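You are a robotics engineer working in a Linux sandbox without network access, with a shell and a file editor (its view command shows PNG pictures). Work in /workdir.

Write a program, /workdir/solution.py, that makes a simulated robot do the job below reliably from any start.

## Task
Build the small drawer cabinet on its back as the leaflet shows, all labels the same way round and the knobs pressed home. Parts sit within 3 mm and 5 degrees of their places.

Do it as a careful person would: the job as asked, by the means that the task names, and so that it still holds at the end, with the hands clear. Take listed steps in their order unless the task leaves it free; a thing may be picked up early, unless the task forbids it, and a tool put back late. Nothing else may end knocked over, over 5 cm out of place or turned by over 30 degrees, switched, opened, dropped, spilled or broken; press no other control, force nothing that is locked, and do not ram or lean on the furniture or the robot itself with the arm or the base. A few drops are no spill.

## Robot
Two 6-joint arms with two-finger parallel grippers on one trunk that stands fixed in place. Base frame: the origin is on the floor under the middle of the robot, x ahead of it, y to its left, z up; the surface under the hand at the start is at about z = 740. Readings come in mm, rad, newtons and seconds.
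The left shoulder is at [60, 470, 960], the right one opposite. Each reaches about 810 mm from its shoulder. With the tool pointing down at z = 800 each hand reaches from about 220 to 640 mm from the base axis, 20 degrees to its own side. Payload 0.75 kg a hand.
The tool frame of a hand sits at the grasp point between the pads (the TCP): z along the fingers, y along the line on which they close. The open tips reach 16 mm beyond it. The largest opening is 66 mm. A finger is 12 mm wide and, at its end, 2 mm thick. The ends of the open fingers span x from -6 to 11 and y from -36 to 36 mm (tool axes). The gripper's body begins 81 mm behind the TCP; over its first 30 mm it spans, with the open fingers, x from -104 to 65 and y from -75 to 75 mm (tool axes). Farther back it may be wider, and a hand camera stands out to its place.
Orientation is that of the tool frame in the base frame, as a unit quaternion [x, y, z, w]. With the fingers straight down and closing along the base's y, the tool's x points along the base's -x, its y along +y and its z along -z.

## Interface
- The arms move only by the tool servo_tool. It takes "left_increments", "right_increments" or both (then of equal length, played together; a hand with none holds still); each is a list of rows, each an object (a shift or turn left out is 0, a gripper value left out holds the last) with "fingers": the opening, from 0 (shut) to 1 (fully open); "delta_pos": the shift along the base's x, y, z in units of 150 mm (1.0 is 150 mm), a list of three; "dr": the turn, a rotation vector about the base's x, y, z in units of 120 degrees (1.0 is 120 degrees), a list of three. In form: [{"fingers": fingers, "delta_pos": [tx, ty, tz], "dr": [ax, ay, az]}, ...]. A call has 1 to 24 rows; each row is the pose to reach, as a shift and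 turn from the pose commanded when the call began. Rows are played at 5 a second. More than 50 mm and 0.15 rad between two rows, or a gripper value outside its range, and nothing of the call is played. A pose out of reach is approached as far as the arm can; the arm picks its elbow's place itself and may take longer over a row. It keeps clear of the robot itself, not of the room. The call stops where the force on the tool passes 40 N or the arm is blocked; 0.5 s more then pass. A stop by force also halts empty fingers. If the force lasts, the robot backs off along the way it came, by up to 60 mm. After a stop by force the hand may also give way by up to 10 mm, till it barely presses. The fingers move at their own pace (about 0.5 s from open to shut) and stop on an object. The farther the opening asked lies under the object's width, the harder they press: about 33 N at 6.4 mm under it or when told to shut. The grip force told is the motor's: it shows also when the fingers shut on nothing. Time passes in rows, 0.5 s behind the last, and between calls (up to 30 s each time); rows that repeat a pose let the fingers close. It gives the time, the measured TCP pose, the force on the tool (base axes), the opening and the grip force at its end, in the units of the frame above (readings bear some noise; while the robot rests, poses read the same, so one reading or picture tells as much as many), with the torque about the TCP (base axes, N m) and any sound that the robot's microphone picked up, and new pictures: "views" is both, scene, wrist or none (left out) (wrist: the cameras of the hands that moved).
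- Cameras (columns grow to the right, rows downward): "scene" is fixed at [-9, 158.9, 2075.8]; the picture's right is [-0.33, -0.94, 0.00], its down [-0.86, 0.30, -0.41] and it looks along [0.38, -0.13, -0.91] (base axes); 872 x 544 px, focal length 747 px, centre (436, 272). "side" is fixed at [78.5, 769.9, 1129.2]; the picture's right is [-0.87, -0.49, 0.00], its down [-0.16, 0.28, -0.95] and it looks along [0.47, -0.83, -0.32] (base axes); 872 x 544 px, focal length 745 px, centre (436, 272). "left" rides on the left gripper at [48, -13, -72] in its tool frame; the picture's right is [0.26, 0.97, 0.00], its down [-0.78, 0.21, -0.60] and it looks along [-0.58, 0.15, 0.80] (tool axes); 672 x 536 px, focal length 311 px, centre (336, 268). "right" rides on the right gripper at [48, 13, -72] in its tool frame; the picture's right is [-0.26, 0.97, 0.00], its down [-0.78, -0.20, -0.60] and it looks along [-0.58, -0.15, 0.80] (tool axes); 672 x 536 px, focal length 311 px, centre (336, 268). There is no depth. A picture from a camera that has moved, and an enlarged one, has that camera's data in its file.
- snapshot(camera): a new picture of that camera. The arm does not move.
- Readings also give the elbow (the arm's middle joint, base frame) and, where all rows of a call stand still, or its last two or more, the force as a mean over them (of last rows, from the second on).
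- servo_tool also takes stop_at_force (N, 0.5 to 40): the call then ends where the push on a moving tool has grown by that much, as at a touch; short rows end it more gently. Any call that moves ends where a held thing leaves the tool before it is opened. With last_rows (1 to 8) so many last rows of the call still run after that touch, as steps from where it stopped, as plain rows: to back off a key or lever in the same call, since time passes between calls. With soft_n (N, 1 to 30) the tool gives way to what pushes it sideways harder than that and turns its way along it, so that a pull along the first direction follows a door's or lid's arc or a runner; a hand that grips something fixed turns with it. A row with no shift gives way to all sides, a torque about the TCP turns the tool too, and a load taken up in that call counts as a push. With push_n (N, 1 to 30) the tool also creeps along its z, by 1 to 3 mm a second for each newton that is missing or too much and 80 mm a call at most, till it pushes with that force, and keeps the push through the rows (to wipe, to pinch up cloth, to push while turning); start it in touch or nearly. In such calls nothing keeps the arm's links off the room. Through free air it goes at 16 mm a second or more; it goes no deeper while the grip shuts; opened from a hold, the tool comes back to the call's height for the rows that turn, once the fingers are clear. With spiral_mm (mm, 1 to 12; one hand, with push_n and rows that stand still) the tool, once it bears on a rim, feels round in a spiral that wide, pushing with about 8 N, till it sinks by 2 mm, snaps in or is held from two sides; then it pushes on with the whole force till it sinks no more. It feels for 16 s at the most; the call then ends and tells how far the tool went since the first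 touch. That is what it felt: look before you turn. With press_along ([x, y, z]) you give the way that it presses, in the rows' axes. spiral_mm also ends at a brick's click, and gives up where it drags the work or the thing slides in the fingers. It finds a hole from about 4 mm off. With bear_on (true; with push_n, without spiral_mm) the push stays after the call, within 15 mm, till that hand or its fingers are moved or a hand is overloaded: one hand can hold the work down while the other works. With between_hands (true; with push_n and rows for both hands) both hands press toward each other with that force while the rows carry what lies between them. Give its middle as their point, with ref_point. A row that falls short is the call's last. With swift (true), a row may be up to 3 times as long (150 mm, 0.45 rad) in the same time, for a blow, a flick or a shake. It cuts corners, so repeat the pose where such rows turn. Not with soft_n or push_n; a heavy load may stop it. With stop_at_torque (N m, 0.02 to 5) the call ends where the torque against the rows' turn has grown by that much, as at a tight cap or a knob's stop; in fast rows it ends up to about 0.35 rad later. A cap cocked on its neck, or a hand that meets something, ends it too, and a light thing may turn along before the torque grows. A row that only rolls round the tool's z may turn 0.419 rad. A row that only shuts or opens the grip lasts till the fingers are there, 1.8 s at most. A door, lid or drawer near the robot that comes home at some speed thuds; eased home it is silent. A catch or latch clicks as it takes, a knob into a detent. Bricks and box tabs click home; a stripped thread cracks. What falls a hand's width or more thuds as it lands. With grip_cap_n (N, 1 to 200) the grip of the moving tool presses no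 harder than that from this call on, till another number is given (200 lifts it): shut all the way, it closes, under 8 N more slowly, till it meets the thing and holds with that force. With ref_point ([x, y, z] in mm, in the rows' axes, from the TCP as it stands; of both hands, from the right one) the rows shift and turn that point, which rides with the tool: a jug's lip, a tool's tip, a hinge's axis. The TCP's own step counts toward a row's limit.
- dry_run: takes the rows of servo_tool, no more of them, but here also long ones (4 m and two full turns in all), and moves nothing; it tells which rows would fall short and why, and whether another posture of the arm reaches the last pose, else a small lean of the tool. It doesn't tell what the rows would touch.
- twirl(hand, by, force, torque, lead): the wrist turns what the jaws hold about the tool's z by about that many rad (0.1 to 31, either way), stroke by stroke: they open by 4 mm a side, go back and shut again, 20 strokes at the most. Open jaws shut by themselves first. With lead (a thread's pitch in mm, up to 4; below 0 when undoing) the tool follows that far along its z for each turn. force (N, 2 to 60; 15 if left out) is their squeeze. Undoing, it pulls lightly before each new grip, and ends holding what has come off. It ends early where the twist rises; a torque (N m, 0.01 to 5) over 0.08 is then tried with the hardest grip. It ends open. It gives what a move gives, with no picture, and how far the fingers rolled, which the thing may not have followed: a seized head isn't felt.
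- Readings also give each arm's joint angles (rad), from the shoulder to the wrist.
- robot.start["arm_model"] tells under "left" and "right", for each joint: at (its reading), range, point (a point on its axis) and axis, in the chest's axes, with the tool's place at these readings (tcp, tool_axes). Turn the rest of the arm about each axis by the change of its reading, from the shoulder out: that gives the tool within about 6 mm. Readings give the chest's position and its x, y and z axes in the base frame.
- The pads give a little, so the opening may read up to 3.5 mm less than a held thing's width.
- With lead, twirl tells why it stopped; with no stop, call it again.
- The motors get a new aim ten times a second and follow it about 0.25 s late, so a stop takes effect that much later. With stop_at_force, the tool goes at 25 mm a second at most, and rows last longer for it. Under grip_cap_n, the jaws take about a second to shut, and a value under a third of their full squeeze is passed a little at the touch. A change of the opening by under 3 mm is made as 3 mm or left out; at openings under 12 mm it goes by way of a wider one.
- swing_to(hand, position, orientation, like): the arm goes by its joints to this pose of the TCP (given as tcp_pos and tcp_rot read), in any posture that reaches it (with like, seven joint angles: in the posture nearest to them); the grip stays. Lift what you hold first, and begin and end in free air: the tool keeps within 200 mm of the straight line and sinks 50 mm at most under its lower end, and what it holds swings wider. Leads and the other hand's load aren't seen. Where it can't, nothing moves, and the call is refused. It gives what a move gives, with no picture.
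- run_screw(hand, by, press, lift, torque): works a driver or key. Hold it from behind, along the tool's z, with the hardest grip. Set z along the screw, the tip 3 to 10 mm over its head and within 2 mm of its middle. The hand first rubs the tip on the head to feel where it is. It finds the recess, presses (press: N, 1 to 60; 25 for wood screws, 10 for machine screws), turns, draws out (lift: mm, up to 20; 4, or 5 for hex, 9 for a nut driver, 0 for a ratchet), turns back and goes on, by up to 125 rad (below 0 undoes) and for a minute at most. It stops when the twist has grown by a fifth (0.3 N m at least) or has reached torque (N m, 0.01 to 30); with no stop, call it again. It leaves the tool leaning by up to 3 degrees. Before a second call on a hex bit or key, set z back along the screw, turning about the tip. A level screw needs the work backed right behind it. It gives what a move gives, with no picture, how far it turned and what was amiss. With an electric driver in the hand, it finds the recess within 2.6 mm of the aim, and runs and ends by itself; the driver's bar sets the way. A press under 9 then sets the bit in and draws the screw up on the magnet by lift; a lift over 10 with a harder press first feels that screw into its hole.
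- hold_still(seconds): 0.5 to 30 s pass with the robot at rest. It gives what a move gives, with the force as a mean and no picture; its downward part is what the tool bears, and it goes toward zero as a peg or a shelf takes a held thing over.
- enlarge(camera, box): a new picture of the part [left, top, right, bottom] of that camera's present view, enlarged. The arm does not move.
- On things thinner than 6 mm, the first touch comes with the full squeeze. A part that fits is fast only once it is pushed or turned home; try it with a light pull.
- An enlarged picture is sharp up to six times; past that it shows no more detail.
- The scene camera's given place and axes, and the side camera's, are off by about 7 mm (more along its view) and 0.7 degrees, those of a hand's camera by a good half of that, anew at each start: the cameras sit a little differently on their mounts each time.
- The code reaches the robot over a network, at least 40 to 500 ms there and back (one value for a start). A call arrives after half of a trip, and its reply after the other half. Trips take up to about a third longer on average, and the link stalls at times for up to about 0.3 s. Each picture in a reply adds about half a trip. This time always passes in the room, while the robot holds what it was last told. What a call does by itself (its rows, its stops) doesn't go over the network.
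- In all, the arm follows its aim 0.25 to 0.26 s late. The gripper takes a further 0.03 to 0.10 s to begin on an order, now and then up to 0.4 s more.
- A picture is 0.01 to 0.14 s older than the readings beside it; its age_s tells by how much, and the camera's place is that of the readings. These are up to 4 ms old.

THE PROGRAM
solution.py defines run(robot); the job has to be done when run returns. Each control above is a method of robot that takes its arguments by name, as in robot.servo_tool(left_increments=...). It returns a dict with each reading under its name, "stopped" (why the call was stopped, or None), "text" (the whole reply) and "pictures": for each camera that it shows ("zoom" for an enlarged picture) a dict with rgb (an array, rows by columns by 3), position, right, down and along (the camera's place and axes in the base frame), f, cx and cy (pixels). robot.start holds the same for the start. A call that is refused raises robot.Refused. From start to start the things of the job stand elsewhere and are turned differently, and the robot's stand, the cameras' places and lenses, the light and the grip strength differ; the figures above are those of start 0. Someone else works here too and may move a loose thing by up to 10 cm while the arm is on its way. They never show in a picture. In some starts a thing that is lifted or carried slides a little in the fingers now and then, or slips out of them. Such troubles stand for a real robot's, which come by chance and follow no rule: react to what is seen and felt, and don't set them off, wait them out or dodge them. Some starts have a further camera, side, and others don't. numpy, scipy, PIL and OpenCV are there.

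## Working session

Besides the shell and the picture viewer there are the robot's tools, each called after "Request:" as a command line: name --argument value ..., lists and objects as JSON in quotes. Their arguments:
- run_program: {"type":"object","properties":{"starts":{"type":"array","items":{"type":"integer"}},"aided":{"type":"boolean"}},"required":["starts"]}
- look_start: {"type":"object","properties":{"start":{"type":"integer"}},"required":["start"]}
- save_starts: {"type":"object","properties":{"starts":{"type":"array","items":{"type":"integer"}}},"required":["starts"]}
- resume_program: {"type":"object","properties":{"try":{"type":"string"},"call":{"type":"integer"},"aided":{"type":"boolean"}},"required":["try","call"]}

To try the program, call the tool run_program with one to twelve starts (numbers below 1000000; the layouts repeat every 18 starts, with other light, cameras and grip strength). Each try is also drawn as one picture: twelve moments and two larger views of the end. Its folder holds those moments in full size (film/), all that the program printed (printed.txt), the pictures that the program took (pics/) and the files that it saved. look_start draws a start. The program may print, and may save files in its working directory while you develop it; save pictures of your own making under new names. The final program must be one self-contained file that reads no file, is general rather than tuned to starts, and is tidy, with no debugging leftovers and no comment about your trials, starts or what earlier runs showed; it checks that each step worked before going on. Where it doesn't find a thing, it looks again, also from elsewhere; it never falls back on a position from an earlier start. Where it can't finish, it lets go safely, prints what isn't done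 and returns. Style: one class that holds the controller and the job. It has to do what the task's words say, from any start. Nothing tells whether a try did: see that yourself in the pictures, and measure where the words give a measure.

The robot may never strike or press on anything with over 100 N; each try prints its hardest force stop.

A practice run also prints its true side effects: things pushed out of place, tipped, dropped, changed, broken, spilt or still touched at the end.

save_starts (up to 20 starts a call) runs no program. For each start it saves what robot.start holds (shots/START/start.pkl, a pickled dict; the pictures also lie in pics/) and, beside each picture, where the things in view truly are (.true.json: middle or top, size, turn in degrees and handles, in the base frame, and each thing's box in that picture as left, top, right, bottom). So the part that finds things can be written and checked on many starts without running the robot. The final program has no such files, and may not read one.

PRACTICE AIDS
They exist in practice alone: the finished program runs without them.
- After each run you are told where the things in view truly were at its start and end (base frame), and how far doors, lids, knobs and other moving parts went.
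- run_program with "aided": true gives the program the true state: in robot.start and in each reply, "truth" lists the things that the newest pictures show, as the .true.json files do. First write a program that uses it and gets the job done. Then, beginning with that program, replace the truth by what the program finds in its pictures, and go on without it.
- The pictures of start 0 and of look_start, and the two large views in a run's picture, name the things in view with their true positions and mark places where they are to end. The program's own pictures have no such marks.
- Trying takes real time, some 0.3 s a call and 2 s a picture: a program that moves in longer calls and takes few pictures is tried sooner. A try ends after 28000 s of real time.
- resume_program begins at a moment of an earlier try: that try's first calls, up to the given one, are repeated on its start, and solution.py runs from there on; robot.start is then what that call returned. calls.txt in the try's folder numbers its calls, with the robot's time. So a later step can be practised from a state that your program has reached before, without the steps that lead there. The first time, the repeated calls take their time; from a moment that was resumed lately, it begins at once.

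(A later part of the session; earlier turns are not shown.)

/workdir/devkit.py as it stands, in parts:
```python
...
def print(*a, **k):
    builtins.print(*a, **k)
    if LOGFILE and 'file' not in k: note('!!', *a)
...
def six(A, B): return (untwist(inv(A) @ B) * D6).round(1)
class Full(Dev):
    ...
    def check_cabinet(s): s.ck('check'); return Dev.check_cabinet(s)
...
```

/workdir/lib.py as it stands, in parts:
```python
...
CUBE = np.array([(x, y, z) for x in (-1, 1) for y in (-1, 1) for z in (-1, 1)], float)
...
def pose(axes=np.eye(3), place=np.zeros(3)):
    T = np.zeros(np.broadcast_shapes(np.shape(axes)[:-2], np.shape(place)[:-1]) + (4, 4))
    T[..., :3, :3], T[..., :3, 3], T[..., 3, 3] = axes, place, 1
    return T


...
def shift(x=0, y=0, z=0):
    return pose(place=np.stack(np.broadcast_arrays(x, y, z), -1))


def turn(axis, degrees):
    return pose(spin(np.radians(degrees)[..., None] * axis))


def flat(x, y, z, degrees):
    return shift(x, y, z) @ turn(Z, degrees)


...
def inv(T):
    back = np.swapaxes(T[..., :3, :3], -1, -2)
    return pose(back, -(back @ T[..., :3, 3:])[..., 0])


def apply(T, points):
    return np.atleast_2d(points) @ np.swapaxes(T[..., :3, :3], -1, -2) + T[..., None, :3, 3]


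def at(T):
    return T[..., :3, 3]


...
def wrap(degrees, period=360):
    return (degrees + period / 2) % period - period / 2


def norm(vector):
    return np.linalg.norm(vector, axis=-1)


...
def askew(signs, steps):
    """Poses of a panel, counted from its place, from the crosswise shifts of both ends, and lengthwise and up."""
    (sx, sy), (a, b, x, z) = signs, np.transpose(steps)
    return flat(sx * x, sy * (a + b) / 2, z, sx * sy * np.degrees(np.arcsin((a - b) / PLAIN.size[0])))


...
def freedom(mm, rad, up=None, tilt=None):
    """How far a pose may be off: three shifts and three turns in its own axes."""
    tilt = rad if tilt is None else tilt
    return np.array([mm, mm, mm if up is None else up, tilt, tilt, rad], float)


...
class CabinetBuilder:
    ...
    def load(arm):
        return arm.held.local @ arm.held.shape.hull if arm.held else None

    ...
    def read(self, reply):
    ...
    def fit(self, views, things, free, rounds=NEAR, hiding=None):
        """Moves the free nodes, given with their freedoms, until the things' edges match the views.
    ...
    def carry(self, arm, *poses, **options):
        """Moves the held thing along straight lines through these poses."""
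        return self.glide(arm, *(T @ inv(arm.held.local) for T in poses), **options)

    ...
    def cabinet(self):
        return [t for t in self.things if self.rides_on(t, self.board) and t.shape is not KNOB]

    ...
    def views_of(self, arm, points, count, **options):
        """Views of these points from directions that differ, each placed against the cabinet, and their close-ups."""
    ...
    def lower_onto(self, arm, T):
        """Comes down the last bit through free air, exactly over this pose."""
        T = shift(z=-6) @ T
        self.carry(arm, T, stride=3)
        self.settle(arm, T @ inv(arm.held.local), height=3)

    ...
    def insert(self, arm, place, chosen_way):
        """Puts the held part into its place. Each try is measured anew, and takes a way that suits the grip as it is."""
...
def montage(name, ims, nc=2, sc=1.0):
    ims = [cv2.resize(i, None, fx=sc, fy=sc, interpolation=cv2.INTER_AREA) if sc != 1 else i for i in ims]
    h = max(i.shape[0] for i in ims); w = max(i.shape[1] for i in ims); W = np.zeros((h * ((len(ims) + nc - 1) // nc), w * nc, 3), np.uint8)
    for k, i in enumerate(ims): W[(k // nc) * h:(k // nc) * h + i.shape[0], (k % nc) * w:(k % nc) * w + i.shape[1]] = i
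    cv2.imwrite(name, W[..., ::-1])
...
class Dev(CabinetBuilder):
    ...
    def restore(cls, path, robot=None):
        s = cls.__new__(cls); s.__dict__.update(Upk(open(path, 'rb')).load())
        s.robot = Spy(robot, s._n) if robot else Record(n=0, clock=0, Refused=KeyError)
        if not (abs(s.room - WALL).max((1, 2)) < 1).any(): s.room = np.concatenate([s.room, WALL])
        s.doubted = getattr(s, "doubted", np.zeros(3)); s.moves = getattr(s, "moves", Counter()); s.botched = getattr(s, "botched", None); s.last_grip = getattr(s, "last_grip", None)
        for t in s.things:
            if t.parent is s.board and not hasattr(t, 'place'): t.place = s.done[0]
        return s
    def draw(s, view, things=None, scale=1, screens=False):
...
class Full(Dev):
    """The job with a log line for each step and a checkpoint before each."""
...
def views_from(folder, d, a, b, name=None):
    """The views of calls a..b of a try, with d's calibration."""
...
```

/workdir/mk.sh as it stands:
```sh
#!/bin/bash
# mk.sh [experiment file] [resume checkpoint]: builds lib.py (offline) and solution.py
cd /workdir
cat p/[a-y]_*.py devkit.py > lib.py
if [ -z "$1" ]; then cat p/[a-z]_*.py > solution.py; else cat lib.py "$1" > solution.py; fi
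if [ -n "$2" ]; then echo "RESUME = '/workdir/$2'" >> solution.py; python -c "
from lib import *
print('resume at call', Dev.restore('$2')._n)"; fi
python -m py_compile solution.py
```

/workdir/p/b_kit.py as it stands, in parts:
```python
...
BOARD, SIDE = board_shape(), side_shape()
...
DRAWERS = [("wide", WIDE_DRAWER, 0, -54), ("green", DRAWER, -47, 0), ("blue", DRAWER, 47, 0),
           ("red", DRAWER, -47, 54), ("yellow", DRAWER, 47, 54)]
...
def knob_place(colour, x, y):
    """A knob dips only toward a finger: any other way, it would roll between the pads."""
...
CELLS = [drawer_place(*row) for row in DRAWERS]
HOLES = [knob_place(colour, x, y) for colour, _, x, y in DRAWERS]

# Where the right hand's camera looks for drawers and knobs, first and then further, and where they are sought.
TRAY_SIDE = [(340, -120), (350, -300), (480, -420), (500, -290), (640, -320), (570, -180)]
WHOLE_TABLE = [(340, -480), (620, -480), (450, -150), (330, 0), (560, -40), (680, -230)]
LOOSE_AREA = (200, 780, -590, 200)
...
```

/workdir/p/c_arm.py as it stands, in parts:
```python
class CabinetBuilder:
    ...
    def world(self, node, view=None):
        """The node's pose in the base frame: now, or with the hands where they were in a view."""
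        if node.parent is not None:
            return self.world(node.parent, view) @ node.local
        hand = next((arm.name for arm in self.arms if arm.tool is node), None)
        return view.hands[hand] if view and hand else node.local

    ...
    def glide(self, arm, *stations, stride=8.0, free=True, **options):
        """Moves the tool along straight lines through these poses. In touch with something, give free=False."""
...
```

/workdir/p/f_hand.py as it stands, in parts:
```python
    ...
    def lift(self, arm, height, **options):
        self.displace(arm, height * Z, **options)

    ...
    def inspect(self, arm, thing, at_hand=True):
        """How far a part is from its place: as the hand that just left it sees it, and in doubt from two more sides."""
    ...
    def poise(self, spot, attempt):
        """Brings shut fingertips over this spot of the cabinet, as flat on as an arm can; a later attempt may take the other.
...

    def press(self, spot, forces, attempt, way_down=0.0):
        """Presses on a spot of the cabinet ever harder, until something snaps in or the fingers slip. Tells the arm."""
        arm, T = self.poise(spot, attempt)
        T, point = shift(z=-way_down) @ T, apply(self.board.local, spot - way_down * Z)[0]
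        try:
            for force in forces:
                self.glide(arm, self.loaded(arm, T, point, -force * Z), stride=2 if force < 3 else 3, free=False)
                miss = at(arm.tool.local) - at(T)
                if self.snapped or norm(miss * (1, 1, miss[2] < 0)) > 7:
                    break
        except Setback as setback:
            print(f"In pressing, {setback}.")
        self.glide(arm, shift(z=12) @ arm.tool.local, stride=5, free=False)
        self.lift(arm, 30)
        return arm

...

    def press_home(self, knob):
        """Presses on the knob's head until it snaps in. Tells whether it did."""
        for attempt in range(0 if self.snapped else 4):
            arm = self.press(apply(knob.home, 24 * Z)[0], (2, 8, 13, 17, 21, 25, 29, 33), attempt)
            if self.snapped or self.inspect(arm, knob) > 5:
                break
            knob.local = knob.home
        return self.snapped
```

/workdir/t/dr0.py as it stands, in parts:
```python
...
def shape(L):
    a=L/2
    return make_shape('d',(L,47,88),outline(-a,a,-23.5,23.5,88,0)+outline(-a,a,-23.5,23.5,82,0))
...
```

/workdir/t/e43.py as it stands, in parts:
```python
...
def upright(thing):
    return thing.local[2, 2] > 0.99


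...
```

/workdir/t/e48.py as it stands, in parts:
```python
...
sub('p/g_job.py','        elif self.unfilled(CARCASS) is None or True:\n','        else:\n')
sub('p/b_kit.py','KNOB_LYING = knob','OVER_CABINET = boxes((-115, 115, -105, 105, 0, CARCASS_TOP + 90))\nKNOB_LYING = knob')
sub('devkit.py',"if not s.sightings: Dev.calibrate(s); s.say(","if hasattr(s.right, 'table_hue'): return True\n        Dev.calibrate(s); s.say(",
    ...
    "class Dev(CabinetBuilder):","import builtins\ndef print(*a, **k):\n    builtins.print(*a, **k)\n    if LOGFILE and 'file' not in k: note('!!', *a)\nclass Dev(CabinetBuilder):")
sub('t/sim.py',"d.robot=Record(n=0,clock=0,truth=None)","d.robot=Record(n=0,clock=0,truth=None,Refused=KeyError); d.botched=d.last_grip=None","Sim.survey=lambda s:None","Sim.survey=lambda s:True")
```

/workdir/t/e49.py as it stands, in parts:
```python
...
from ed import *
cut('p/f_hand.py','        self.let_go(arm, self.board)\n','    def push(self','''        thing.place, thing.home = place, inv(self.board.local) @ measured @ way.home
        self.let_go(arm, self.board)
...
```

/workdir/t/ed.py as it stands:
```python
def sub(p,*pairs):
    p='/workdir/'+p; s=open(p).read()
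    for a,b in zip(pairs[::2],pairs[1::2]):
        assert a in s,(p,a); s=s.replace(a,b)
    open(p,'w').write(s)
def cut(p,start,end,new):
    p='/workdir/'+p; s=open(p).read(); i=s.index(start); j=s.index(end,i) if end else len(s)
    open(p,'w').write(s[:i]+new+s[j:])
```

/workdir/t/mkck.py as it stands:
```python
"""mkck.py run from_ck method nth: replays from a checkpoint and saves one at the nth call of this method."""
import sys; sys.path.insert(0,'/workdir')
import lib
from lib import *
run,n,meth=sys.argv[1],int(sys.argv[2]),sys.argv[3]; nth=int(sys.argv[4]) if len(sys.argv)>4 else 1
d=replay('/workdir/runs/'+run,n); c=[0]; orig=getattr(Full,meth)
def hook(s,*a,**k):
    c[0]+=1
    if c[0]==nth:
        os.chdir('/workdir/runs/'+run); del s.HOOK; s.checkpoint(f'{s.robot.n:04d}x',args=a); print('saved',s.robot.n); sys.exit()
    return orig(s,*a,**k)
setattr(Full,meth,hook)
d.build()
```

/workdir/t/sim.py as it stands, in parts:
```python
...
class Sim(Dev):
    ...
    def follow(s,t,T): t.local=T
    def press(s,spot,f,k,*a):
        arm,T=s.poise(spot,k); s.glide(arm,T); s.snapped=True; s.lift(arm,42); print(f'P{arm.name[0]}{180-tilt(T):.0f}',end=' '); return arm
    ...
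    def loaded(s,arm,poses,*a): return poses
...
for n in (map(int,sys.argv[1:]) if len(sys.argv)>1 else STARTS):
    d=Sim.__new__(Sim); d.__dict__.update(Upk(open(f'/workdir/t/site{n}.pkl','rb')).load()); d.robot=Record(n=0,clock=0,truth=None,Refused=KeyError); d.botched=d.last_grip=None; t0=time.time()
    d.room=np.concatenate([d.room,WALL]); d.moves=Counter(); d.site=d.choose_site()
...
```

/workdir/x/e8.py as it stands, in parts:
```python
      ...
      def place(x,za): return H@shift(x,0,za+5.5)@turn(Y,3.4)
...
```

```bash
cd /workdir && python t/mkck.py 051_start28 268 latch_in 1 | tail -1 && cat > x/e23.py <<'EOF'
def tr(d, label):
    d.robot.snapshot(camera='scene'); T = d.robot.truth
    b = next(t for t in T if 'board' in t['name']); B = inv(flat(*b['centre'][:2], 752, b['yaw']))
    print(label, *[f"{t['name'][:6]}{apply(B, np.array(t['centre']))[0].round(1)} y{wrap(t['yaw'] - b['yaw'], 90):.0f} t{t['tilt']};" for t in T if 'panel' in t['name'] and norm(apply(B, np.array(t['centre']))[0][:2]) < 110], 'board', b['centre'][:2], b['yaw'])
def experiment(d):
    arm, way, board = d._x['args']; arm = d.left
    poses = board @ way.poses; home = board @ way.home
    tr(d, 'start')
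    d.lower_onto(arm, poses[0])
    for stage, stride in (poses[1:2], 3), (poses[2:5], 2), (poses[5:-1], 0.5), (poses[-1:], 4):
        d.carry(arm, *stage, stride=stride, free=False)
        tr(d, str(six(home, d.world(arm.held))))
    for e in (1, -1):
        pts = apply(home, CUBE * (12, 12, 10) + (e * 88, 0, 80))
        v, c = d.views_of(d.right, pts, 1, elevations=(60, 70, 80), distances=(160, 200), share=0.5)
    z = six(home, d.world(arm.held))[2]
    if z > 5:
        for a, dz in (5, 0), (-5, -1), (7, -2), (-7, -3), (0, -4):
            d.carry(arm, home @ askew((1, 1), [(a, -a, 0, z + dz)])[0], stride=1, free=False)
            tr(d, f'{a} ' + str(six(home, d.world(arm.held))))
        d.carry(arm, poses[-1], stride=2, free=False)
        tr(d, 'end ' + str(six(home, d.world(arm.held))))
EOF
ls runs/051_start28/*x.pkl; ./mk.sh x/e23.py runs/051_start28/$(ls runs/051_start28 | grep x.pkl)
```

```text
saved 289
runs/051_start28/ck_0289x.pkl
resume at call 289
```

Request:
resume_program --try "051_start28" --call 289 --aided true

```text
start 28: the program ran to its end; ended at 806 s after 31 calls; force stops 1, the hardest at 40 N; side effects: chest panel is still touched; picture: runs/054_start28/film.png
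truly, at the start (base frame, mm): grooved back board middle [506.0, -30.0, 746.0], turned -90.0 degrees; housed side panel middle [520.0, 297.0, 796.0], turned 0.0 degrees; housed side panel middle [520.0, 153.0, 796.0], turned 0.0 degrees; slotted panel middle [520.0, 189.0, 792.0], turned 0.0 degrees; short upright middle [520.0, 261.0, 792.0], turned 0.0 degrees; plain panel middle [520.0, 333.0, 792.0], turned 0.0 degrees; plain panel middle [520.0, 225.0, 792.0], turned 0.0 degrees; plain panel middle [520.0, 117.0, 792.0], turned 0.0 degrees; red drawer box middle [595.0, -360.0, 796.0], turned -2.0 degrees; yellow drawer box middle [521.0, -176.0, 771.0], turned 153.0 degrees; green drawer box middle [474.0, -356.0, 796.0], turned -2.0 degrees; blue drawer box middle [599.0, -276.0, 796.0], turned -2.0 degrees; wide drawer box middle [531.0, -443.0, 796.0], turned -2.0 degrees; wooden knob middle [386.0, -252.0, 758.0], turned 88.0 degrees; wooden knob middle [384.0, -302.0, 758.0], turned 88.0 degrees; wooden knob middle [382.0, -352.0, 758.0], turned 88.0 degrees
truly, at the end (base frame, mm): grooved back board middle [359.0, -16.0, 746.0], turned -106.0 degrees; housed side panel middle [330.0, -112.0, 792.0], turned -16.0 degrees; housed side panel middle [387.0, 79.0, 792.0], turned 164.0 degrees; slotted panel middle [520.0, 189.0, 792.0], turned 0.0 degrees; short upright middle [520.0, 261.0, 792.0], turned 0.0 degrees; plain panel middle [281.0, 6.0, 796.0], turned 74.0 degrees; plain panel middle [337.0, -12.0, 803.0], turned -109.0 degrees; plain panel middle [436.0, -39.0, 796.0], turned -106.0 degrees; red drawer box middle [596.0, -361.0, 796.0], turned -2.0 degrees; yellow drawer box middle [470.0, -278.0, 795.0], turned -23.0 degrees; green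 drawer box middle [474.0, -356.0, 796.0], turned -2.0 degrees; blue drawer box middle [599.0, -276.0, 796.0], turned -2.0 degrees; wide drawer box middle [531.0, -443.0, 796.0], turned -2.0 degrees; wooden knob middle [386.0, -252.0, 758.0], turned 88.0 degrees; wooden knob middle [384.0, -302.0, 758.0], turned 88.0 degrees; wooden knob middle [382.0, -352.0, 758.0], turned 88.0 degrees
start housed[98.4  0.  40. ] y0 t3; housed[-95.5   1.   40. ] y0 t0; plain [  0.2 -80.3  44. ] y0 t0; plain [ -3.7 -14.  148. ] y20 t0; plain [ 0.5 81.6 44. ] y0 t0; board [362.0, -16.0] -109.0
[-0.1 12.4 74.3  0.2 -0.2 20.1] housed[98.4  0.  40. ] y0 t3; housed[-95.5   1.   40. ] y0 t0; plain [  0.2 -80.3  44. ] y0 t0; plain [  4.6 -13.2 118. ] y20 t0; plain [ 0.5 81.6 44. ] y0 t0; board [362.0, -16.0] -109.0
[-2.1  6.6 74.2  0.2 -0.   2.8] housed[98.4  0.  40. ] y0 t4; housed[-95.5   1.   40. ] y0 t0; plain [  0.2 -80.3  44. ] y0 t0; plain [  2.7 -20.2 119. ] y2 t1; plain [ 0.5 81.6 44. ] y0 t0; board [362.0, -16.0] -109.0
[-0.9  0.3 74.7  0.1  0.1  0.1] housed[97.4 -0.3 40. ] y0 t3; housed[-95.5   1.   40. ] y0 t0; plain [  0.2 -80.3  44. ] y0 t0; plain [  3.7 -26.2 119. ] y0 t1; plain [ 0.5 81.6 44. ] y0 t0; board [362.0, -16.0] -109.0
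[-2.4  4.3  8.3  0.6 -0.2 -0.4] housed[99.3  0.3 40. ] y0 t5; housed[-99.6   0.6  40. ] y0 t5; plain [  0.2 -80.3  44. ] y0 t0; plain [  1.8 -23.7  52. ] y-2 t1; plain [ 0.5 81.6 44. ] y0 t0; board [362.0, -17.0] -109.0
5 [-1.9  0.8  7.3  0.5  0.2  1.6] housed[99.6  0.8 40. ] y0 t5; housed[-99.9   0.1  40. ] y0 t6; plain [  1.  -80.6  44. ] y0 t0; plain [  1.7 -24.7  52. ] y-1 t1; plain [-0.3 81.9 44. ] y0 t0; board [360.0, -17.0] -108.0
-5 [-1.1  1.2  8.6 -0.3 -0.1 -0.8] housed[98.7 -1.2 40. ] y0 t5; housed[-99.6   0.9  40. ] y0 t5; plain [ -0.4 -80.7  44. ] y-1 t0; plain [  1.9 -23.5  53. ] y-2 t1; plain [ 0.4 80.7 44. ] y0 t0; board [360.0, -17.0] -107.0
7 [-0.9  1.1  8.1  0.7 -0.1  2.1] housed[99.3  0.  40. ] y0 t5; housed[-99.3  -0.   40. ] y0 t5; plain [ -0.1 -81.6  44. ] y0 t0; plain [  2.2 -24.4  53. ] y-2 t1; plain [ 0.4 80.7 44. ] y0 t0; board [360.0, -17.0] -107.0
-7 [-0.1 -0.   8.  -0.4 -0.3 -1.3] housed[100.   -0.5  40. ] y0 t5; housed[-99.    0.7  40. ] y0 t5; plain [  0.4 -81.   44. ] y0 t0; plain [  2.5 -23.2  53. ] y-2 t1; plain [ 0.9 80.4 44. ] y0 t0; board [359.0, -16.0] -106.0
0 [-0.5  0.5  7.9  0.1  0.   0.2] housed[100.   -0.5  40. ] y0 t5; housed[-99.    0.7  40. ] y0 t5; plain [  0.4 -81.   44. ] y0 t0; plain [  2.5 -23.2  52. ] y-3 t1; plain [ 0.9 80.4 44. ] y0 t0; board [359.0, -16.0] -106.0
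end [-0.3  2.2  6.8  0.5 -0.4  0.5] housed[100.3  -1.4  40. ] y0 t6; housed[-99.    0.7  40. ] y0 t5; plain [  0.4 -81.   44. ] y0 t0; plain [  2.2 -22.3  51. ] y-3 t1; plain [ 0.9 80.4 44. ] y0 t0; board [359.0, -16.0] -106.0
done 4 of 17; calls 320 cpu 2
```

```bash
cd /workdir && cat > x/e23.py <<'EOF'
def tr(d, label):
    d.robot.snapshot(camera='scene'); T = d.robot.truth
    b = next(t for t in T if 'board' in t['name']); B = inv(flat(*b['centre'][:2], 752, b['yaw']))
    P = [(t, apply(B, np.array(t['centre']))[0]) for t in T if 'panel' in t['name']]; P = [(t, p) for t, p in P if norm(p[:2]) < 110]
    t, p = max([x for x in P if 'side' not in x[0]['name']], key=lambda x: x[1][2])
    print(label, 'sides', *[f"{q[0]:.1f}" for s, q in P if 'side' in s['name']], f"held {p.round(1)} yaw {wrap(t['yaw'] - b['yaw'], 90):.0f}", 'board', b['centre'][:2], b['yaw'])
def experiment(d):
    arm, way, board = d._x['args']; arm = d.left
    poses = board @ way.poses; home = board @ way.home
    tr(d, 'start')
    d.lower_onto(arm, poses[0])
    for stage, stride in (poses[1:2], 3), (poses[2:5], 2), (poses[5:-1], 0.5):
        d.carry(arm, *stage, stride=stride, free=False)
        tr(d, str(six(home, d.world(arm.held))))
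    for k, (a, z) in enumerate([(0, 26), (2, 23), (-2, 19), (2, 15), (-2, 11), (1, 8), (0, 5), (0, -1.5)]):
        d.carry(arm, home @ askew((1, 1), [(a, -a, 0, z)])[0], stride=0.5 if 0 < k < 7 else 4, free=False)
        tr(d, f'{a} {z} ' + str(six(home, d.world(arm.held))))
EOF
./mk.sh x/e23.py runs/051_start28/ck_0289x.pkl
```

```text
resume at call 289
```

Request:
resume_program --try "051_start28" --call 289 --aided true

```text
start 28: the program ran to its end; ended at 791 s after 28 calls; force stops 0; side effects: chest panel is still touched; picture: runs/055_start28/film.png
truly, at the start (base frame, mm): grooved back board middle [506.0, -30.0, 746.0], turned -90.0 degrees; housed side panel middle [520.0, 297.0, 796.0], turned 0.0 degrees; housed side panel middle [520.0, 153.0, 796.0], turned 0.0 degrees; slotted panel middle [520.0, 189.0, 792.0], turned 0.0 degrees; short upright middle [520.0, 261.0, 792.0], turned 0.0 degrees; plain panel middle [520.0, 333.0, 792.0], turned 0.0 degrees; plain panel middle [520.0, 225.0, 792.0], turned 0.0 degrees; plain panel middle [520.0, 117.0, 792.0], turned 0.0 degrees; red drawer box middle [595.0, -360.0, 796.0], turned -2.0 degrees; yellow drawer box middle [521.0, -176.0, 771.0], turned 153.0 degrees; green drawer box middle [474.0, -356.0, 796.0], turned -2.0 degrees; blue drawer box middle [599.0, -276.0, 796.0], turned -2.0 degrees; wide drawer box middle [531.0, -443.0, 796.0], turned -2.0 degrees; wooden knob middle [386.0, -252.0, 758.0], turned 88.0 degrees; wooden knob middle [384.0, -302.0, 758.0], turned 88.0 degrees; wooden knob middle [382.0, -352.0, 758.0], turned 88.0 degrees
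truly, at the end (base frame, mm): grooved back board middle [363.0, -18.0, 746.0], turned -109.0 degrees; housed side panel middle [331.0, -110.0, 792.0], turned -19.0 degrees; housed side panel middle [395.0, 73.0, 792.0], turned 161.0 degrees; slotted panel middle [520.0, 189.0, 792.0], turned 0.0 degrees; short upright middle [520.0, 261.0, 792.0], turned 0.0 degrees; plain panel middle [286.0, 8.0, 796.0], turned 71.0 degrees; plain panel middle [338.0, -10.0, 796.0], turned -109.0 degrees; plain panel middle [439.0, -45.0, 796.0], turned -109.0 degrees; red drawer box middle [596.0, -361.0, 796.0], turned -2.0 degrees; yellow drawer box middle [470.0, -278.0, 795.0], turned -23.0 degrees; green drawer box middle [474.0, -356.0, 796.0], turned -2.0 degrees; blue drawer box middle [599.0, -276.0, 796.0], turned -2.0 degrees; wide drawer box middle [531.0, -443.0, 796.0], turned -2.0 degrees; wooden knob middle [386.0, -252.0, 758.0], turned 88.0 degrees; wooden knob middle [384.0, -302.0, 758.0], turned 88.0 degrees; wooden knob middle [382.0, -352.0, 758.0], turned 88.0 degrees
start sides 98.4 -95.5 held [ -3.7 -14.  148. ] yaw 20 board [362.0, -16.0] -109.0
[ 0.6 11.5 74.7 -0.3 -0.1 20. ] sides 98.4 -95.5 held [  5.8 -13.9 119. ] yaw 19 board [362.0, -16.0] -109.0
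[-2.3  5.5 74.2 -0.1  0.2  3.1] sides 98.4 -95.5 held [  3.1 -21.2 118. ] yaw 3 board [362.0, -16.0] -109.0
[-0.5  0.8 74.3 -0.2  0.1 -0.1] sides 97.4 -95.5 held [  4.7 -25.9 119. ] yaw -1 board [362.0, -16.0] -109.0
0 26 [-2.2  1.2 27.5  0.1  0.  -0.2] sides 99.3 -95.5 held [  3.4 -25.3  72. ] yaw -1 board [362.0, -16.0] -109.0
2 23 [-2.5  1.  23.3 -0.1  0.2  0.3] sides 98.4 -95.5 held [  2.5 -25.6  68. ] yaw -1 board [362.0, -16.0] -109.0
-2 19 [-2.5  2.4 20.5  0.1  0.3 -0.9] sides 98.4 -96.5 held [  3.1 -24.3  65. ] yaw -2 board [362.0, -16.0] -109.0
2 15 [-3.2  0.3 13.3 -0.1  0.3  0.8] sides 99.3 -95.5 held [  2.5 -25.6  58. ] yaw 0 board [362.0, -16.0] -109.0
-2 11 [-2.5  1.4 12.2 -0.1  0.2 -0.2] sides 98.4 -97.7 held [  2.5 -25.6  57. ] yaw -1 board [362.0, -17.0] -109.0
1 8 [-2.5  1.2  7.3  0.   0.1  0.3] sides 98.7 -97.4 held [  1.8 -26.9  52. ] yaw 0 board [363.0, -17.0] -109.0
0 5 [-2.9  0.7  5.1 -0.2  0.2  0.4] sides 98.4 -95.2 held [  1.8 -26.9  50. ] yaw 0 board [363.0, -17.0] -109.0
0 -1.5 [-3.1  1.5  0.  -0.1  0.   0.4] sides 97.4 -96.5 held [  0.5 -81.3  44. ] yaw 0 board [363.0, -18.0] -109.0
done 4 of 17; calls 317 cpu 1
```

```bash
cd /workdir && cat t/st.py; cat > t/sides.py <<'EOF'
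import sys; sys.path.insert(0,'/workdir')
from lib import *
for f in sorted(glob.glob('/workdir/runs/0[345]*/log.pkl')):
    log=pickle.load(open(f,'rb')); Ts=[e['r']['truth'] for e in log if e.get('r',{}).get('truth')]
    txt=open(os.path.dirname(f)+'/printed.txt').read()
    if 'done 17' not in txt: continue
    out=[]
    for T in Ts[-3:]:
        b=next((t for t in T if 'board' in t['name']),None)
        if not b: continue
        B=inv(flat(*b['centre'][:2],752,b['yaw']))
        out.append([(apply(B,np.array(t['centre']))[0][0].round(1),t['tilt']) for t in T if 'side' in t['name']])
    print(f.split('/')[-2],*[f'{x}/{t}' for x,t in out[-1]] if out else '')
EOF
python t/sides.py
```

```text
import re,glob,sys,numpy as np
for f in sorted(glob.glob('/workdir/runs/'+(sys.argv[1] if len(sys.argv)>1 else '0[34]*')+'/log.txt')):
    out=[]; name=None; n=0; first=False
    for l in open(f):
        m=re.search(r'\] take (.*?) (left|right)',l)
        if m: name=m.group(1); n+=1; first=True
        m=re.search(r'held \[(.*?)\] ([\d.]+)',l)
        if m and first:
            v=np.array(m.group(1).split(),float); first=False
            if np.linalg.norm(v[:3])>4 or abs(v[3:]).max()>4: out.append(f'{name}{v} {m.group(2)}')
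        if 'left the tool' in l: out.append(f'DROP {name} {l.split()[0]}')
        if 'refit' in l and 'False' in l and first: out.append(f'moved? {name}')
    if n>2: print(f.split('/')[-2],n,*out,sep=' | ')
046_start32 95.6/0 -96.6/0
048_start18 96.5/1 -94.9/0
048_start23 95.0/0 -96.0/0
048_start25 -95.7/0 95.5/0
048_start27 -95.2/0 96.3/0
048_start29 95.9/1 -95.1/0
048_start34 -96.0/1 96.0/0
051_start19 95.5/0 -95.5/0
051_start28 95.8/0 -94.9/0
051_start30 -95.9/0 95.9/0
052_start22 -95.2/0 96.2/0
053_start22 -95.2/0 96.2/0
```

```bash
cd /workdir && cat > t/sides2.py <<'EOF'
import sys; sys.path.insert(0,'/workdir')
from lib import *
for f in sorted(glob.glob('/workdir/runs/0[45]*/log.pkl')):
    log=pickle.load(open(f,'rb'))
    if len(log)<400: continue
    last={}; out=[]
    for e in log:
        T=e.get('r',{}).get('truth')
        if not T: continue
        b=next((t for t in T if 'board' in t['name']),None)
        if not b: continue
        B=inv(flat(*b['centre'][:2],752,b['yaw']))
        for t in T:
            p=apply(B,np.array(t['centre']))[0]
            if 'side' in t['name'] and abs(p[2]-40)<2 and norm(p[:2])<110:
                k='+' if p[0]>0 else '-'; v=t['tilt']
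                if abs(last.get(k,0)-v)>=2 or (v==0 and last.get(k,0)): out.append(f"{k}{v}@{e['n']}/{e['r'].get('clock',0):.0f}"); last[k]=v
    print(f.split('/')[-2],*out)
EOF
python t/sides2.py; grep "CK . done" runs/051_start28/log.txt
```

```text
040_start10 -2@232/599 -0@235/613 -2@261/672 +2@262/676 -0@262/676 +0@265/689 +2@293/752 +0@296/765 +4@298/775 +2@331/852 +8@332/857 -6@332/857 +5@333/861 -2@333/861 +0@334/864 -0@334/864 +3@349/888 +0@350/892 -2@350/892 -0@351/897
040_start12 -2@193/475 -0@196/489 -2@224/545 +2@225/550 -0@225/550 +0@226/554 +2@230/572 +4@262/626 +2@263/630 +4@267/649 +2@268/650 +4@300/725 -2@300/725 -0@301/726 +1@329/778 +0@330/781 -2@411/960 -0@412/962 +5@447/1032 -4@447/1032
040_start14 +2@202/508 +0@205/521 -2@205/521 +2@206/525 -0@206/525 +4@207/531 -5@207/531 +0@208/535 -0@209/538 +2@225/567 -3@228/580 -0@229/584 +4@230/590 -5@230/590 +1@231/594 -3@231/594 +0@232/598 -0@232/598 +3@246/626 +1@247/631 +3@250/644 -2@276/703 +0@278/712 -0@278/712 -3@282/730 -0@283/731 -2@309/783 -0@310/788 -3@314/806 -0@315/808 -2@340/864 +3@341/867 -0@341/867 +0@342/872 +2@344/881 +0@380/954 +2@383/962 +0@385/967 +3@458/1137 -4@498/1222 -2@500/1228 +1@551/1358 -0@552/1363 +4@554/1370 +0@555/1371
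043_start14
046_start32 +2@197/546 +0@200/561 +5@202/571 -5@202/571 +0@203/575 -3@203/575 -0@204/579 +2@219/610 +0@221/619 -2@222/624 +4@224/634 -5@224/634 -3@225/638 +0@226/642 -0@226/642 +2@241/677 +4@246/701 -2@271/754 +2@273/762 +0@276/776 -0@278/782 -2@307/849 -0@311/868 +2@338/931 +0@342/950 +2@378/1030 +0@380/1036 +2@552/1464 +0@582/1526
046_start7 +2@132/375 +0@135/380 -2@195/528 -5@196/533 +6@196/533 -0@197/537 +3@197/537 +0@198/540 -2@213/575 -5@217/597 +5@217/597 -0@218/600 +0@219/604 +4@240/664 -2@271/733 -0@272/737 +2@275/748 +4@323/853 +2@324/858 +4@328/877 +2@357/937 +0@397/1038 +3@420/1092 -3@531/1349 +1@531/1349 -1@779/1945 +0@781/1953 -3@795/1992 -1@796/1993 -0@834/2070
048_start18 -2@206/539 +6@207/544 -4@207/544 +3@208/547 -0@208/547 +0@209/551 -2@226/584 -0@228/595 -2@257/666 -0@260/682 -2@287/742 -0@290/755 +2@322/826 +0@323/830 -2@323/830 -0@324/834 -4@391/999 -2@392/1000 -0@416/1046 +2@418/1054 +0@420/1058 -4@473/1176 -1@474/1177 -0@510/1251 -2@514/1266 -0@515/1267 +2@632/1503 +0@635/1515
048_start23 -2@259/656 -0@260/661 -2@288/728 -0@289/733 -3@434/1113 +2@453/1154 +4@456/1165 +2@484/1225 -1@484/1225 -4@488/1240 -2@517/1294 +0@520/1303 -0@522/1311
048_start25 +4@223/610 -2@251/674 -0@254/688 -5@292/777 +6@292/777 -1@293/781 +4@293/781 -0@294/784 +2@310/820 +0@312/830 +4@315/844 +2@343/908 +0@377/994 +2@429/1120 +0@430/1123 -4@433/1134 -0@434/1136 -3@534/1367 -0@535/1369
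048_start27 +2@172/444 -5@176/465 +5@176/465 -3@177/469 +2@177/469 -0@178/472 +0@178/472 +2@194/501 -2@196/511 +0@196/511 -0@198/522 -3@246/605 -0@247/609 +2@247/609 +0@248/614 +2@279/690 +0@280/695 +2@312/776 +0@313/780 +4@453/1112 +2@454/1114 +4@493/1220 +2@531/1290 +0@568/1364
048_start29 -2@171/412 -0@173/421 -4@201/487 -1@203/495 -3@207/514 -1@235/576 -0@236/580 -4@366/898 -0@367/900 +2@384/937 +0@390/955 +2@435/1058 +0@437/1063
048_start34 -2@201/497 -0@203/506 -3@206/520 -0@207/522 -2@232/583 -0@233/588 +2@266/661 +0@267/664 +2@269/673 +0@272/687 +2@297/743 -2@298/747 +0@298/747 -0@299/751 -3@423/1038 -0@429/1056 +4@451/1112 +0@452/1113 +4@475/1176 +2@476/1178 +0@539/1310 -2@662/1568
051_start19 -3@221/607 -0@222/613 -2@257/706 +2@258/710 -0@258/710 +0@259/715 -2@291/811 +5@292/816 -5@292/816 +3@293/821 -1@293/821 +0@294/825 -0@294/825 -2@308/857 -0@309/862 +2@311/872 +0@312/876 -2@312/876 -0@314/884 +2@337/935 +0@340/950 +2@342/960 +0@368/1024 +3@393/1087 +1@398/1103 +4@399/1107 +0@400/1109 +4@527/1456 +0@528/1458 +2@636/1724 +0@650/1757
051_start20 +2@116/313 +0@119/319 -2@181/450 -0@184/464 -2@211/530 -0@212/534 +2@250/622 +0@253/635 +2@283/711 +0@284/714 -2@403/1000 +3@477/1167 -0@479/1173 +1@513/1240 +0@514/1243
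051_start22 -2@176/429 -0@177/434 -2@179/445 -0@180/450 +2@205/498 -2@206/502 +0@206/502 -0@208/512 -2@239/582 -0@240/586 -2@244/604 +3@244/604 -0@245/606 +0@245/606 -2@273/674 -0@274/678 +2@276/687 +0@277/692 +4@368/886 +0@374/903 +2@396/954 +0@398/958 -4@421/1014 -0@423/1018 -4@464/1115 -0@465/1116
051_start28 -3@198/503 -1@199/508 +5@203/527 -5@203/527 +2@204/531 -2@207/537 +0@209/541 -0@209/541 -3@226/576 -1@229/589 -0@231/599 +4@264/683 +6@299/775 -5@299/775 +4@300/778 -0@300/778 +2@318/818 +4@319/822 +2@321/831 +6@322/836 -5@322/836 +4@323/840 -0@323/840 +0@324/844 +2@340/878 +0@341/883 -2@341/883 -0@344/897 -2@373/962 -0@377/980 -2@462/1178 -0@463/1180 +2@510/1268 +0@560/1382 +2@610/1491 +4@612/1497 +2@613/1498 +0@686/1641
051_start30 -2@235/643 -0@238/658 -3@266/733 -0@267/738 +2@267/738 +0@268/743 -2@298/827 -0@299/830 +2@299/830 -2@302/845 +0@302/845 -0@304/855 +2@497/1363 +0@502/1380 -4@549/1503 -2@582/1573 -0@585/1586 +2@758/1991 +0@772/2025
[113 t=314] CK 0 done
[144 t=380] CK 1 done
[176 t=451] CK 2 done
[235 t=606] CK 3 done
[268 t=689] CK 4 done
[348 t=903] CK 5 done
[382 t=990] CK 6 done
[415 t=1060] CK 7 done
[442 t=1126] CK 8 done
[473 t=1193] CK 9 done
[487 t=1223] CK 9 done
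```

```bash
cd /workdir && cat > /tmp/e2.py <<'EOF'
import sys; sys.path.insert(0,'/workdir/t')
from ed import *
sub('p/b_kit.py','''HOLES = [knob_place(colour, x, y) for colour, _, x, y in DRAWERS]
''','''HOLES = [knob_place(colour, x, y) for colour, _, x, y in DRAWERS]
# A side that leans outward meets a panel only low down, so the panel seeks its housings there once more.
ROCKING = askew((1, 1), [(0, 0, 0, 26), (2.5, -2.5, 0, 22), (-2.5, 2.5, 0, 18), (2.5, -2.5, 0, 14), (-2.5, 2.5, 0, 11),
                         (2.5, -2.5, 0, 8), (-2, 2, 0, 6), (0, 0, 0, 4)])
''')
sub('p/f_hand.py','''        poses = board @ way.poses
        self.lower_onto(arm, poses[0])
        for stage, stride in (poses[1:2], 3), (poses[2:5], 2), (poses[5:-1], 0.5), (poses[-1:], 4):
''','''        poses, low = board @ way.poses, board @ way.home @ ROCKING
        self.lower_onto(arm, poses[0])
        for stage, stride in (poses[1:2], 3), (poses[2:5], 2), (poses[5:-1], 0.5), (low[:1], 4), (low[1:], 0.5), (poses[-1:], 2):
''')
cut('p/f_hand.py','    def press(self, spot','    def press_home','''    def press(self, spot, goal, forces, attempt):
        """Presses on a spot of the cabinet and draws it toward the goal, ever harder, until something snaps in or the
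        fingers slip. Tells the arm."""
        arm, T = self.poise(spot, attempt)
        way = self.board.local[:3, :3] @ (goal - spot)
        try:
            for k, force in enumerate(forces):
                aim = pose(place=way if k else way * Z) @ T
                self.glide(arm, self.loaded(arm, aim, apply(self.board.local, goal)[0], -force * Z),
                           stride=2 if force < 3 else 3, free=False)
                miss = at(arm.tool.local) - at(aim)
                if self.snapped or norm(miss * (1, 1, miss[2] < 0)) > 7:
                    break
        except Setback as setback:
            print(f"In pressing, {setback}.")
        self.glide(arm, shift(z=12) @ arm.tool.local, stride=5, free=False)
        self.lift(arm, 30)
        return arm

    def press_down(self, arm, thing, at_hand):
        """Presses on the higher end of a part that stands proud of its place, or sets a leaning side upright.

        Tells whether the part sits in its place.
        """
        miss, self.snapped = self.inspect(arm, thing, at_hand), False
        ends = np.outer((-0.3, 0, 0.3), X) * thing.shape.size[0] + (0, 0, thing.shape.size[2])
        for attempt in range(2):
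            spots, goals = apply(thing.local, ends), apply(thing.home, ends)
            rises = (spots - goals)[:, 2]
            if not 2.8 < miss < 30 or rises.max() < 1.5 and thing.shape is not SIDE:
                break
            if rises.max() < 1.5:
                arm = self.press(spots[1], goals[1], (1.5, 1.5, 4), attempt)
            else:
                arm = self.press(spots[rises.argmax()], spots[rises.argmax()] - rises.max() * Z, (1, 5, 10), attempt)
            thing.local = thing.home
            miss = self.inspect(arm, thing)
        return miss < 3.5

''')
sub('p/f_hand.py','''            arm = self.press(apply(knob.home, 24 * Z)[0], (2, 8, 13, 17, 21, 25, 29, 33), attempt)
''','''            head = apply(knob.home, 24 * Z)[0]
            arm = self.press(head, head, (2, 8, 13, 17, 21, 25, 29, 33), attempt)
''')
sub('t/sim.py','def press(s,spot,f,k,*a):','def press(s,spot,goal,f,k):')
EOF
python /tmp/e2.py; cat > x/e24.py <<'EOF'
def tr(d, label):
    d.robot.snapshot(camera='scene'); T = d.robot.truth
    b = next(t for t in T if 'board' in t['name']); B = inv(flat(*b['centre'][:2], 752, b['yaw']))
    print(label, 'sides', *[f"{apply(B, np.array(t['centre']))[0][0]:.1f}/{t['tilt']}" for t in T if 'side' in t['name']], 'board', b['centre'][:2], b['yaw'])
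def experiment(d):
    tr(d, 'start')
    d.check_cabinet()
    tr(d, 'end')
EOF
./mk.sh x/e24.py runs/051_start28/ck_0268.pkl
```

```text
resume at call 268
```

Request:
resume_program --try "051_start28" --call 268 --aided true

```text
start 28: the program ran to its end; ended at 701 s after 11 calls; force stops 1, the hardest at 40 N; side effects: none; picture: runs/056_start28/film.png
truly, at the start (base frame, mm): grooved back board middle [506.0, -30.0, 746.0], turned -90.0 degrees; housed side panel middle [520.0, 297.0, 796.0], turned 0.0 degrees; housed side panel middle [520.0, 153.0, 796.0], turned 0.0 degrees; slotted panel middle [520.0, 189.0, 792.0], turned 0.0 degrees; short upright middle [520.0, 261.0, 792.0], turned 0.0 degrees; plain panel middle [520.0, 333.0, 792.0], turned 0.0 degrees; plain panel middle [520.0, 225.0, 792.0], turned 0.0 degrees; plain panel middle [520.0, 117.0, 792.0], turned 0.0 degrees; red drawer box middle [595.0, -360.0, 796.0], turned -2.0 degrees; yellow drawer box middle [521.0, -176.0, 771.0], turned 153.0 degrees; green drawer box middle [474.0, -356.0, 796.0], turned -2.0 degrees; blue drawer box middle [599.0, -276.0, 796.0], turned -2.0 degrees; wide drawer box middle [531.0, -443.0, 796.0], turned -2.0 degrees; wooden knob middle [386.0, -252.0, 758.0], turned 88.0 degrees; wooden knob middle [384.0, -302.0, 758.0], turned 88.0 degrees; wooden knob middle [382.0, -352.0, 758.0], turned 88.0 degrees
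truly, at the end (base frame, mm): grooved back board middle [362.0, -16.0, 746.0], turned -109.0 degrees; housed side panel middle [330.0, -109.0, 792.0], turned -19.0 degrees; housed side panel middle [394.0, 74.0, 792.0], turned 161.0 degrees; slotted panel middle [520.0, 189.0, 792.0], turned 0.0 degrees; short upright middle [520.0, 261.0, 792.0], turned 0.0 degrees; plain panel middle [286.0, 10.0, 796.0], turned 71.0 degrees; plain panel middle [520.0, 225.0, 792.0], turned 0.0 degrees; plain panel middle [439.0, -43.0, 796.0], turned -109.0 degrees; red drawer box middle [596.0, -361.0, 796.0], turned -2.0 degrees; yellow drawer box middle [470.0, -278.0, 795.0], turned -23.0 degrees; green drawer box middle [474.0, -356.0, 796.0], turned -2.0 degrees; blue drawer box middle [599.0, -276.0, 796.0], turned -2.0 degrees; wide drawer box middle [531.0, -443.0, 796.0], turned -2.0 degrees; wooden knob middle [386.0, -252.0, 758.0], turned 88.0 degrees; wooden knob middle [384.0, -302.0, 758.0], turned 88.0 degrees; wooden knob middle [382.0, -352.0, 758.0], turned 88.0 degrees
start sides 98.4/3 -95.5/0 board [362.0, -16.0] -109.0
end sides 98.4/3 -95.5/0 board [362.0, -16.0] -109.0
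done 4 of 17; calls 279 cpu 2
```

```bash
cd /workdir && cat $(ls -d runs/*_start28 | tail -1)/log.txt
```

```text
!! start sides 98.4/3 -95.5/0 board [362.0, -16.0] -109.0
[269 t=690] CK check
[278 t=700]   misplaced 0.7 0.92 496 [ 0.3  0.3  0.1  0.3  0.2 -0.1]
[278 t=700]   misplaced 0.6 0.85 708 [-0.4 -0.2  0.1 -0.1  0.3  0.1]
[278 t=700]   misplaced 1.5 0.71 874 [ 0.1 -0.6 -0.5  0.2 -0.1  0.2]
[278 t=700]   misplaced 1.0 0.95 415 [-0.4  0.  -0.2  0.1 -0.2  0.1]
!! end sides 98.4/3 -95.5/0 board [362.0, -16.0] -109.0
!! done 4 of 17; calls 279 cpu 2
```

```bash
cd /workdir && cat > t/lean.py <<'EOF'
import sys; sys.path.insert(0,'/workdir')
from lib import *
d=Full.restore('/workdir/runs/051_start28/ck_0268.pkl'); d.HOOK=True
V=[v for v in views_from('/workdir/runs/056_start28',d,270,278,'left') if v.zoom<1.05]; print([v.n for v in V])
for v in V: d.fit([v], d.cabinet(), [(v, freedom(3, 0.008))]); print([round(t.match,2) for t in d.cabinet()])
for t in d.cabinet()[1:3]:
    for a in (-2,0,2,4):
        t.local=t.home@turn(X,a); d.fit(V,[t],[(t,np.array([1,.4,1,0.015,0.005,0.003]))]); print(a,round(t.match,2),t.shown,six(t.home,t.local))
    t.local=t.home
montage('/tmp/a.png',[d.draw(v,d.cabinet(),1) for v in V],2)
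EOF
python t/lean.py
```

```text
[271, 274, 277]
[np.float64(0.58), np.float64(0.99), np.float64(0.89), np.float64(0.72), np.float64(0.99)]
[np.float64(0.47), np.float64(0.8), np.float64(0.85), np.float64(0.48), np.float64(0.72)]
[np.float64(0.06), np.float64(0.89), np.float64(0.78), np.float64(0.93), np.float64(0.96)]
-2 0.92 518 [ 0.2  0.3  0.1  0.3  0.2 -0.1]
0 0.92 541 [ 0.2  0.3  0.2  0.4  0.1 -0.1]
2 0.92 551 [ 0.2  0.4  0.2  0.4  0.1 -0.1]
4 0.92 555 [ 0.2  0.4  0.2  0.5  0.1 -0.1]
-2 0.85 708 [-0.4 -0.3  0.  -0.1  0.3  0.1]
0 0.85 711 [-0.3 -0.1  0.  -0.   0.2  0.1]
2 0.85 711 [-0.3  0.   0.1  0.   0.2  0.1]
4 0.57 640 [-1.1  0.3 -3.1  1.4  0.   0. ]
```

View /tmp/a.png

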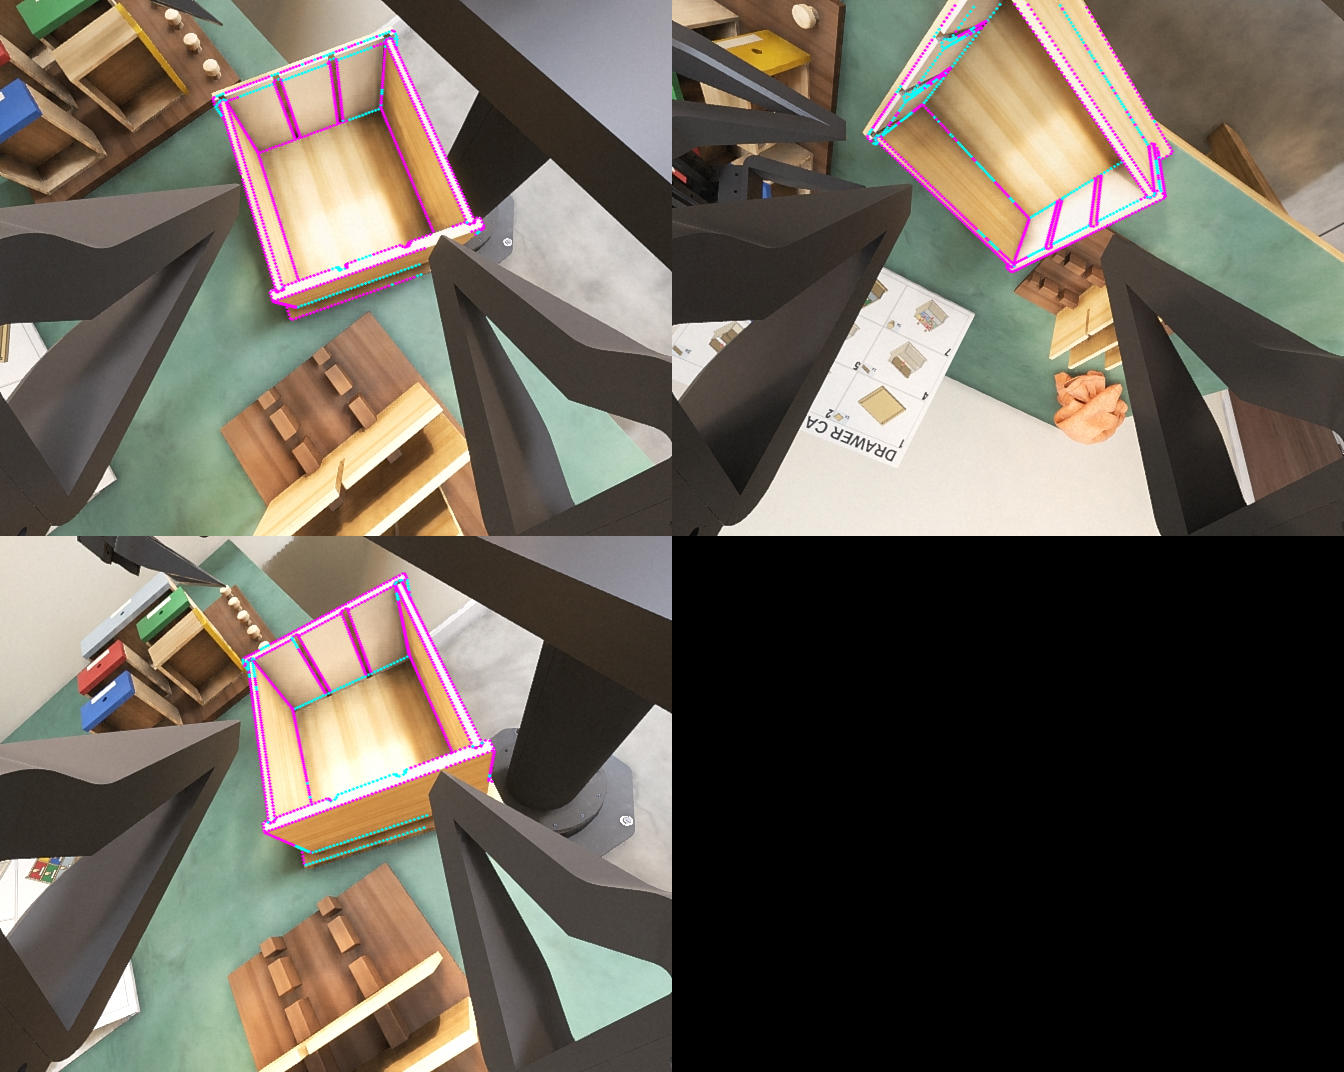

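```bash
cd /workdir && cat > t/lean.py <<'EOF'
import sys; sys.path.insert(0,'/workdir')
from lib import *
d=Full.restore('/workdir/runs/051_start28/ck_0268.pkl'); d.HOOK=True
V=[v for v in views_from('/workdir/runs/056_start28',d,270,278,'left') if v.zoom<1.05]; print([v.n for v in V])
S=d.cabinet()[1:3]; LEAN=np.array([.01,.01,.01,.03,1e-4,1e-4])
for v in V:
    T=v.local
    for rep in range(3):
        v.local=T
        for t in S: t.local=t.home
        d.fit([v], d.cabinet(), [(v, freedom(3, 0.008))]+[(t,LEAN) for t in S]); print([round(float(t.match),2) for t in d.cabinet()],[six(t.home,t.local)[3] for t in S],six(T,v.local))
EOF
python t/lean.py
```

```text
[271, 274, 277]
[0.04, 0.95, 0.78, 0.96, 0.94] [np.float64(0.2), np.float64(2.9)] [ 3.   4.8 -1.3 -0.1 -0.2  0.1]
[0.04, 0.95, 0.78, 0.96, 0.93] [np.float64(0.2), np.float64(2.9)] [ 3.   4.8 -1.3 -0.1 -0.2  0.1]
[0.04, 0.95, 0.78, 0.96, 0.94] [np.float64(0.2), np.float64(2.9)] [ 3.   4.8 -1.3 -0.1 -0.2  0.1]
[0.36, 0.79, 0.76, 0.74, 0.91] [np.float64(0.7), np.float64(1.7)] [ 9.2  0.8  4.2 -0.1 -1.  -0.2]
[0.35, 0.78, 0.76, 0.75, 0.9] [np.float64(0.7), np.float64(1.7)] [ 9.5  1.2  4.2 -0.1 -1.  -0.3]
[0.37, 0.79, 0.75, 0.74, 0.9] [np.float64(0.7), np.float64(1.8)] [ 9.3  0.9  4.1 -0.1 -1.  -0.2]
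[0.02, 0.94, 0.78, 0.93, 0.95] [np.float64(1.1), np.float64(1.7)] [ 2.2  1.7  0.  -0.2 -0.1  0.1]
[0.03, 0.95, 0.78, 0.93, 0.95] [np.float64(1.1), np.float64(1.6)] [ 2.1  1.4  0.1 -0.2 -0.1  0.1]
[0.03, 0.95, 0.78, 0.93, 0.95] [np.float64(1.1), np.float64(1.6)] [ 2.1  1.4  0.1 -0.2 -0.1  0.1]
```

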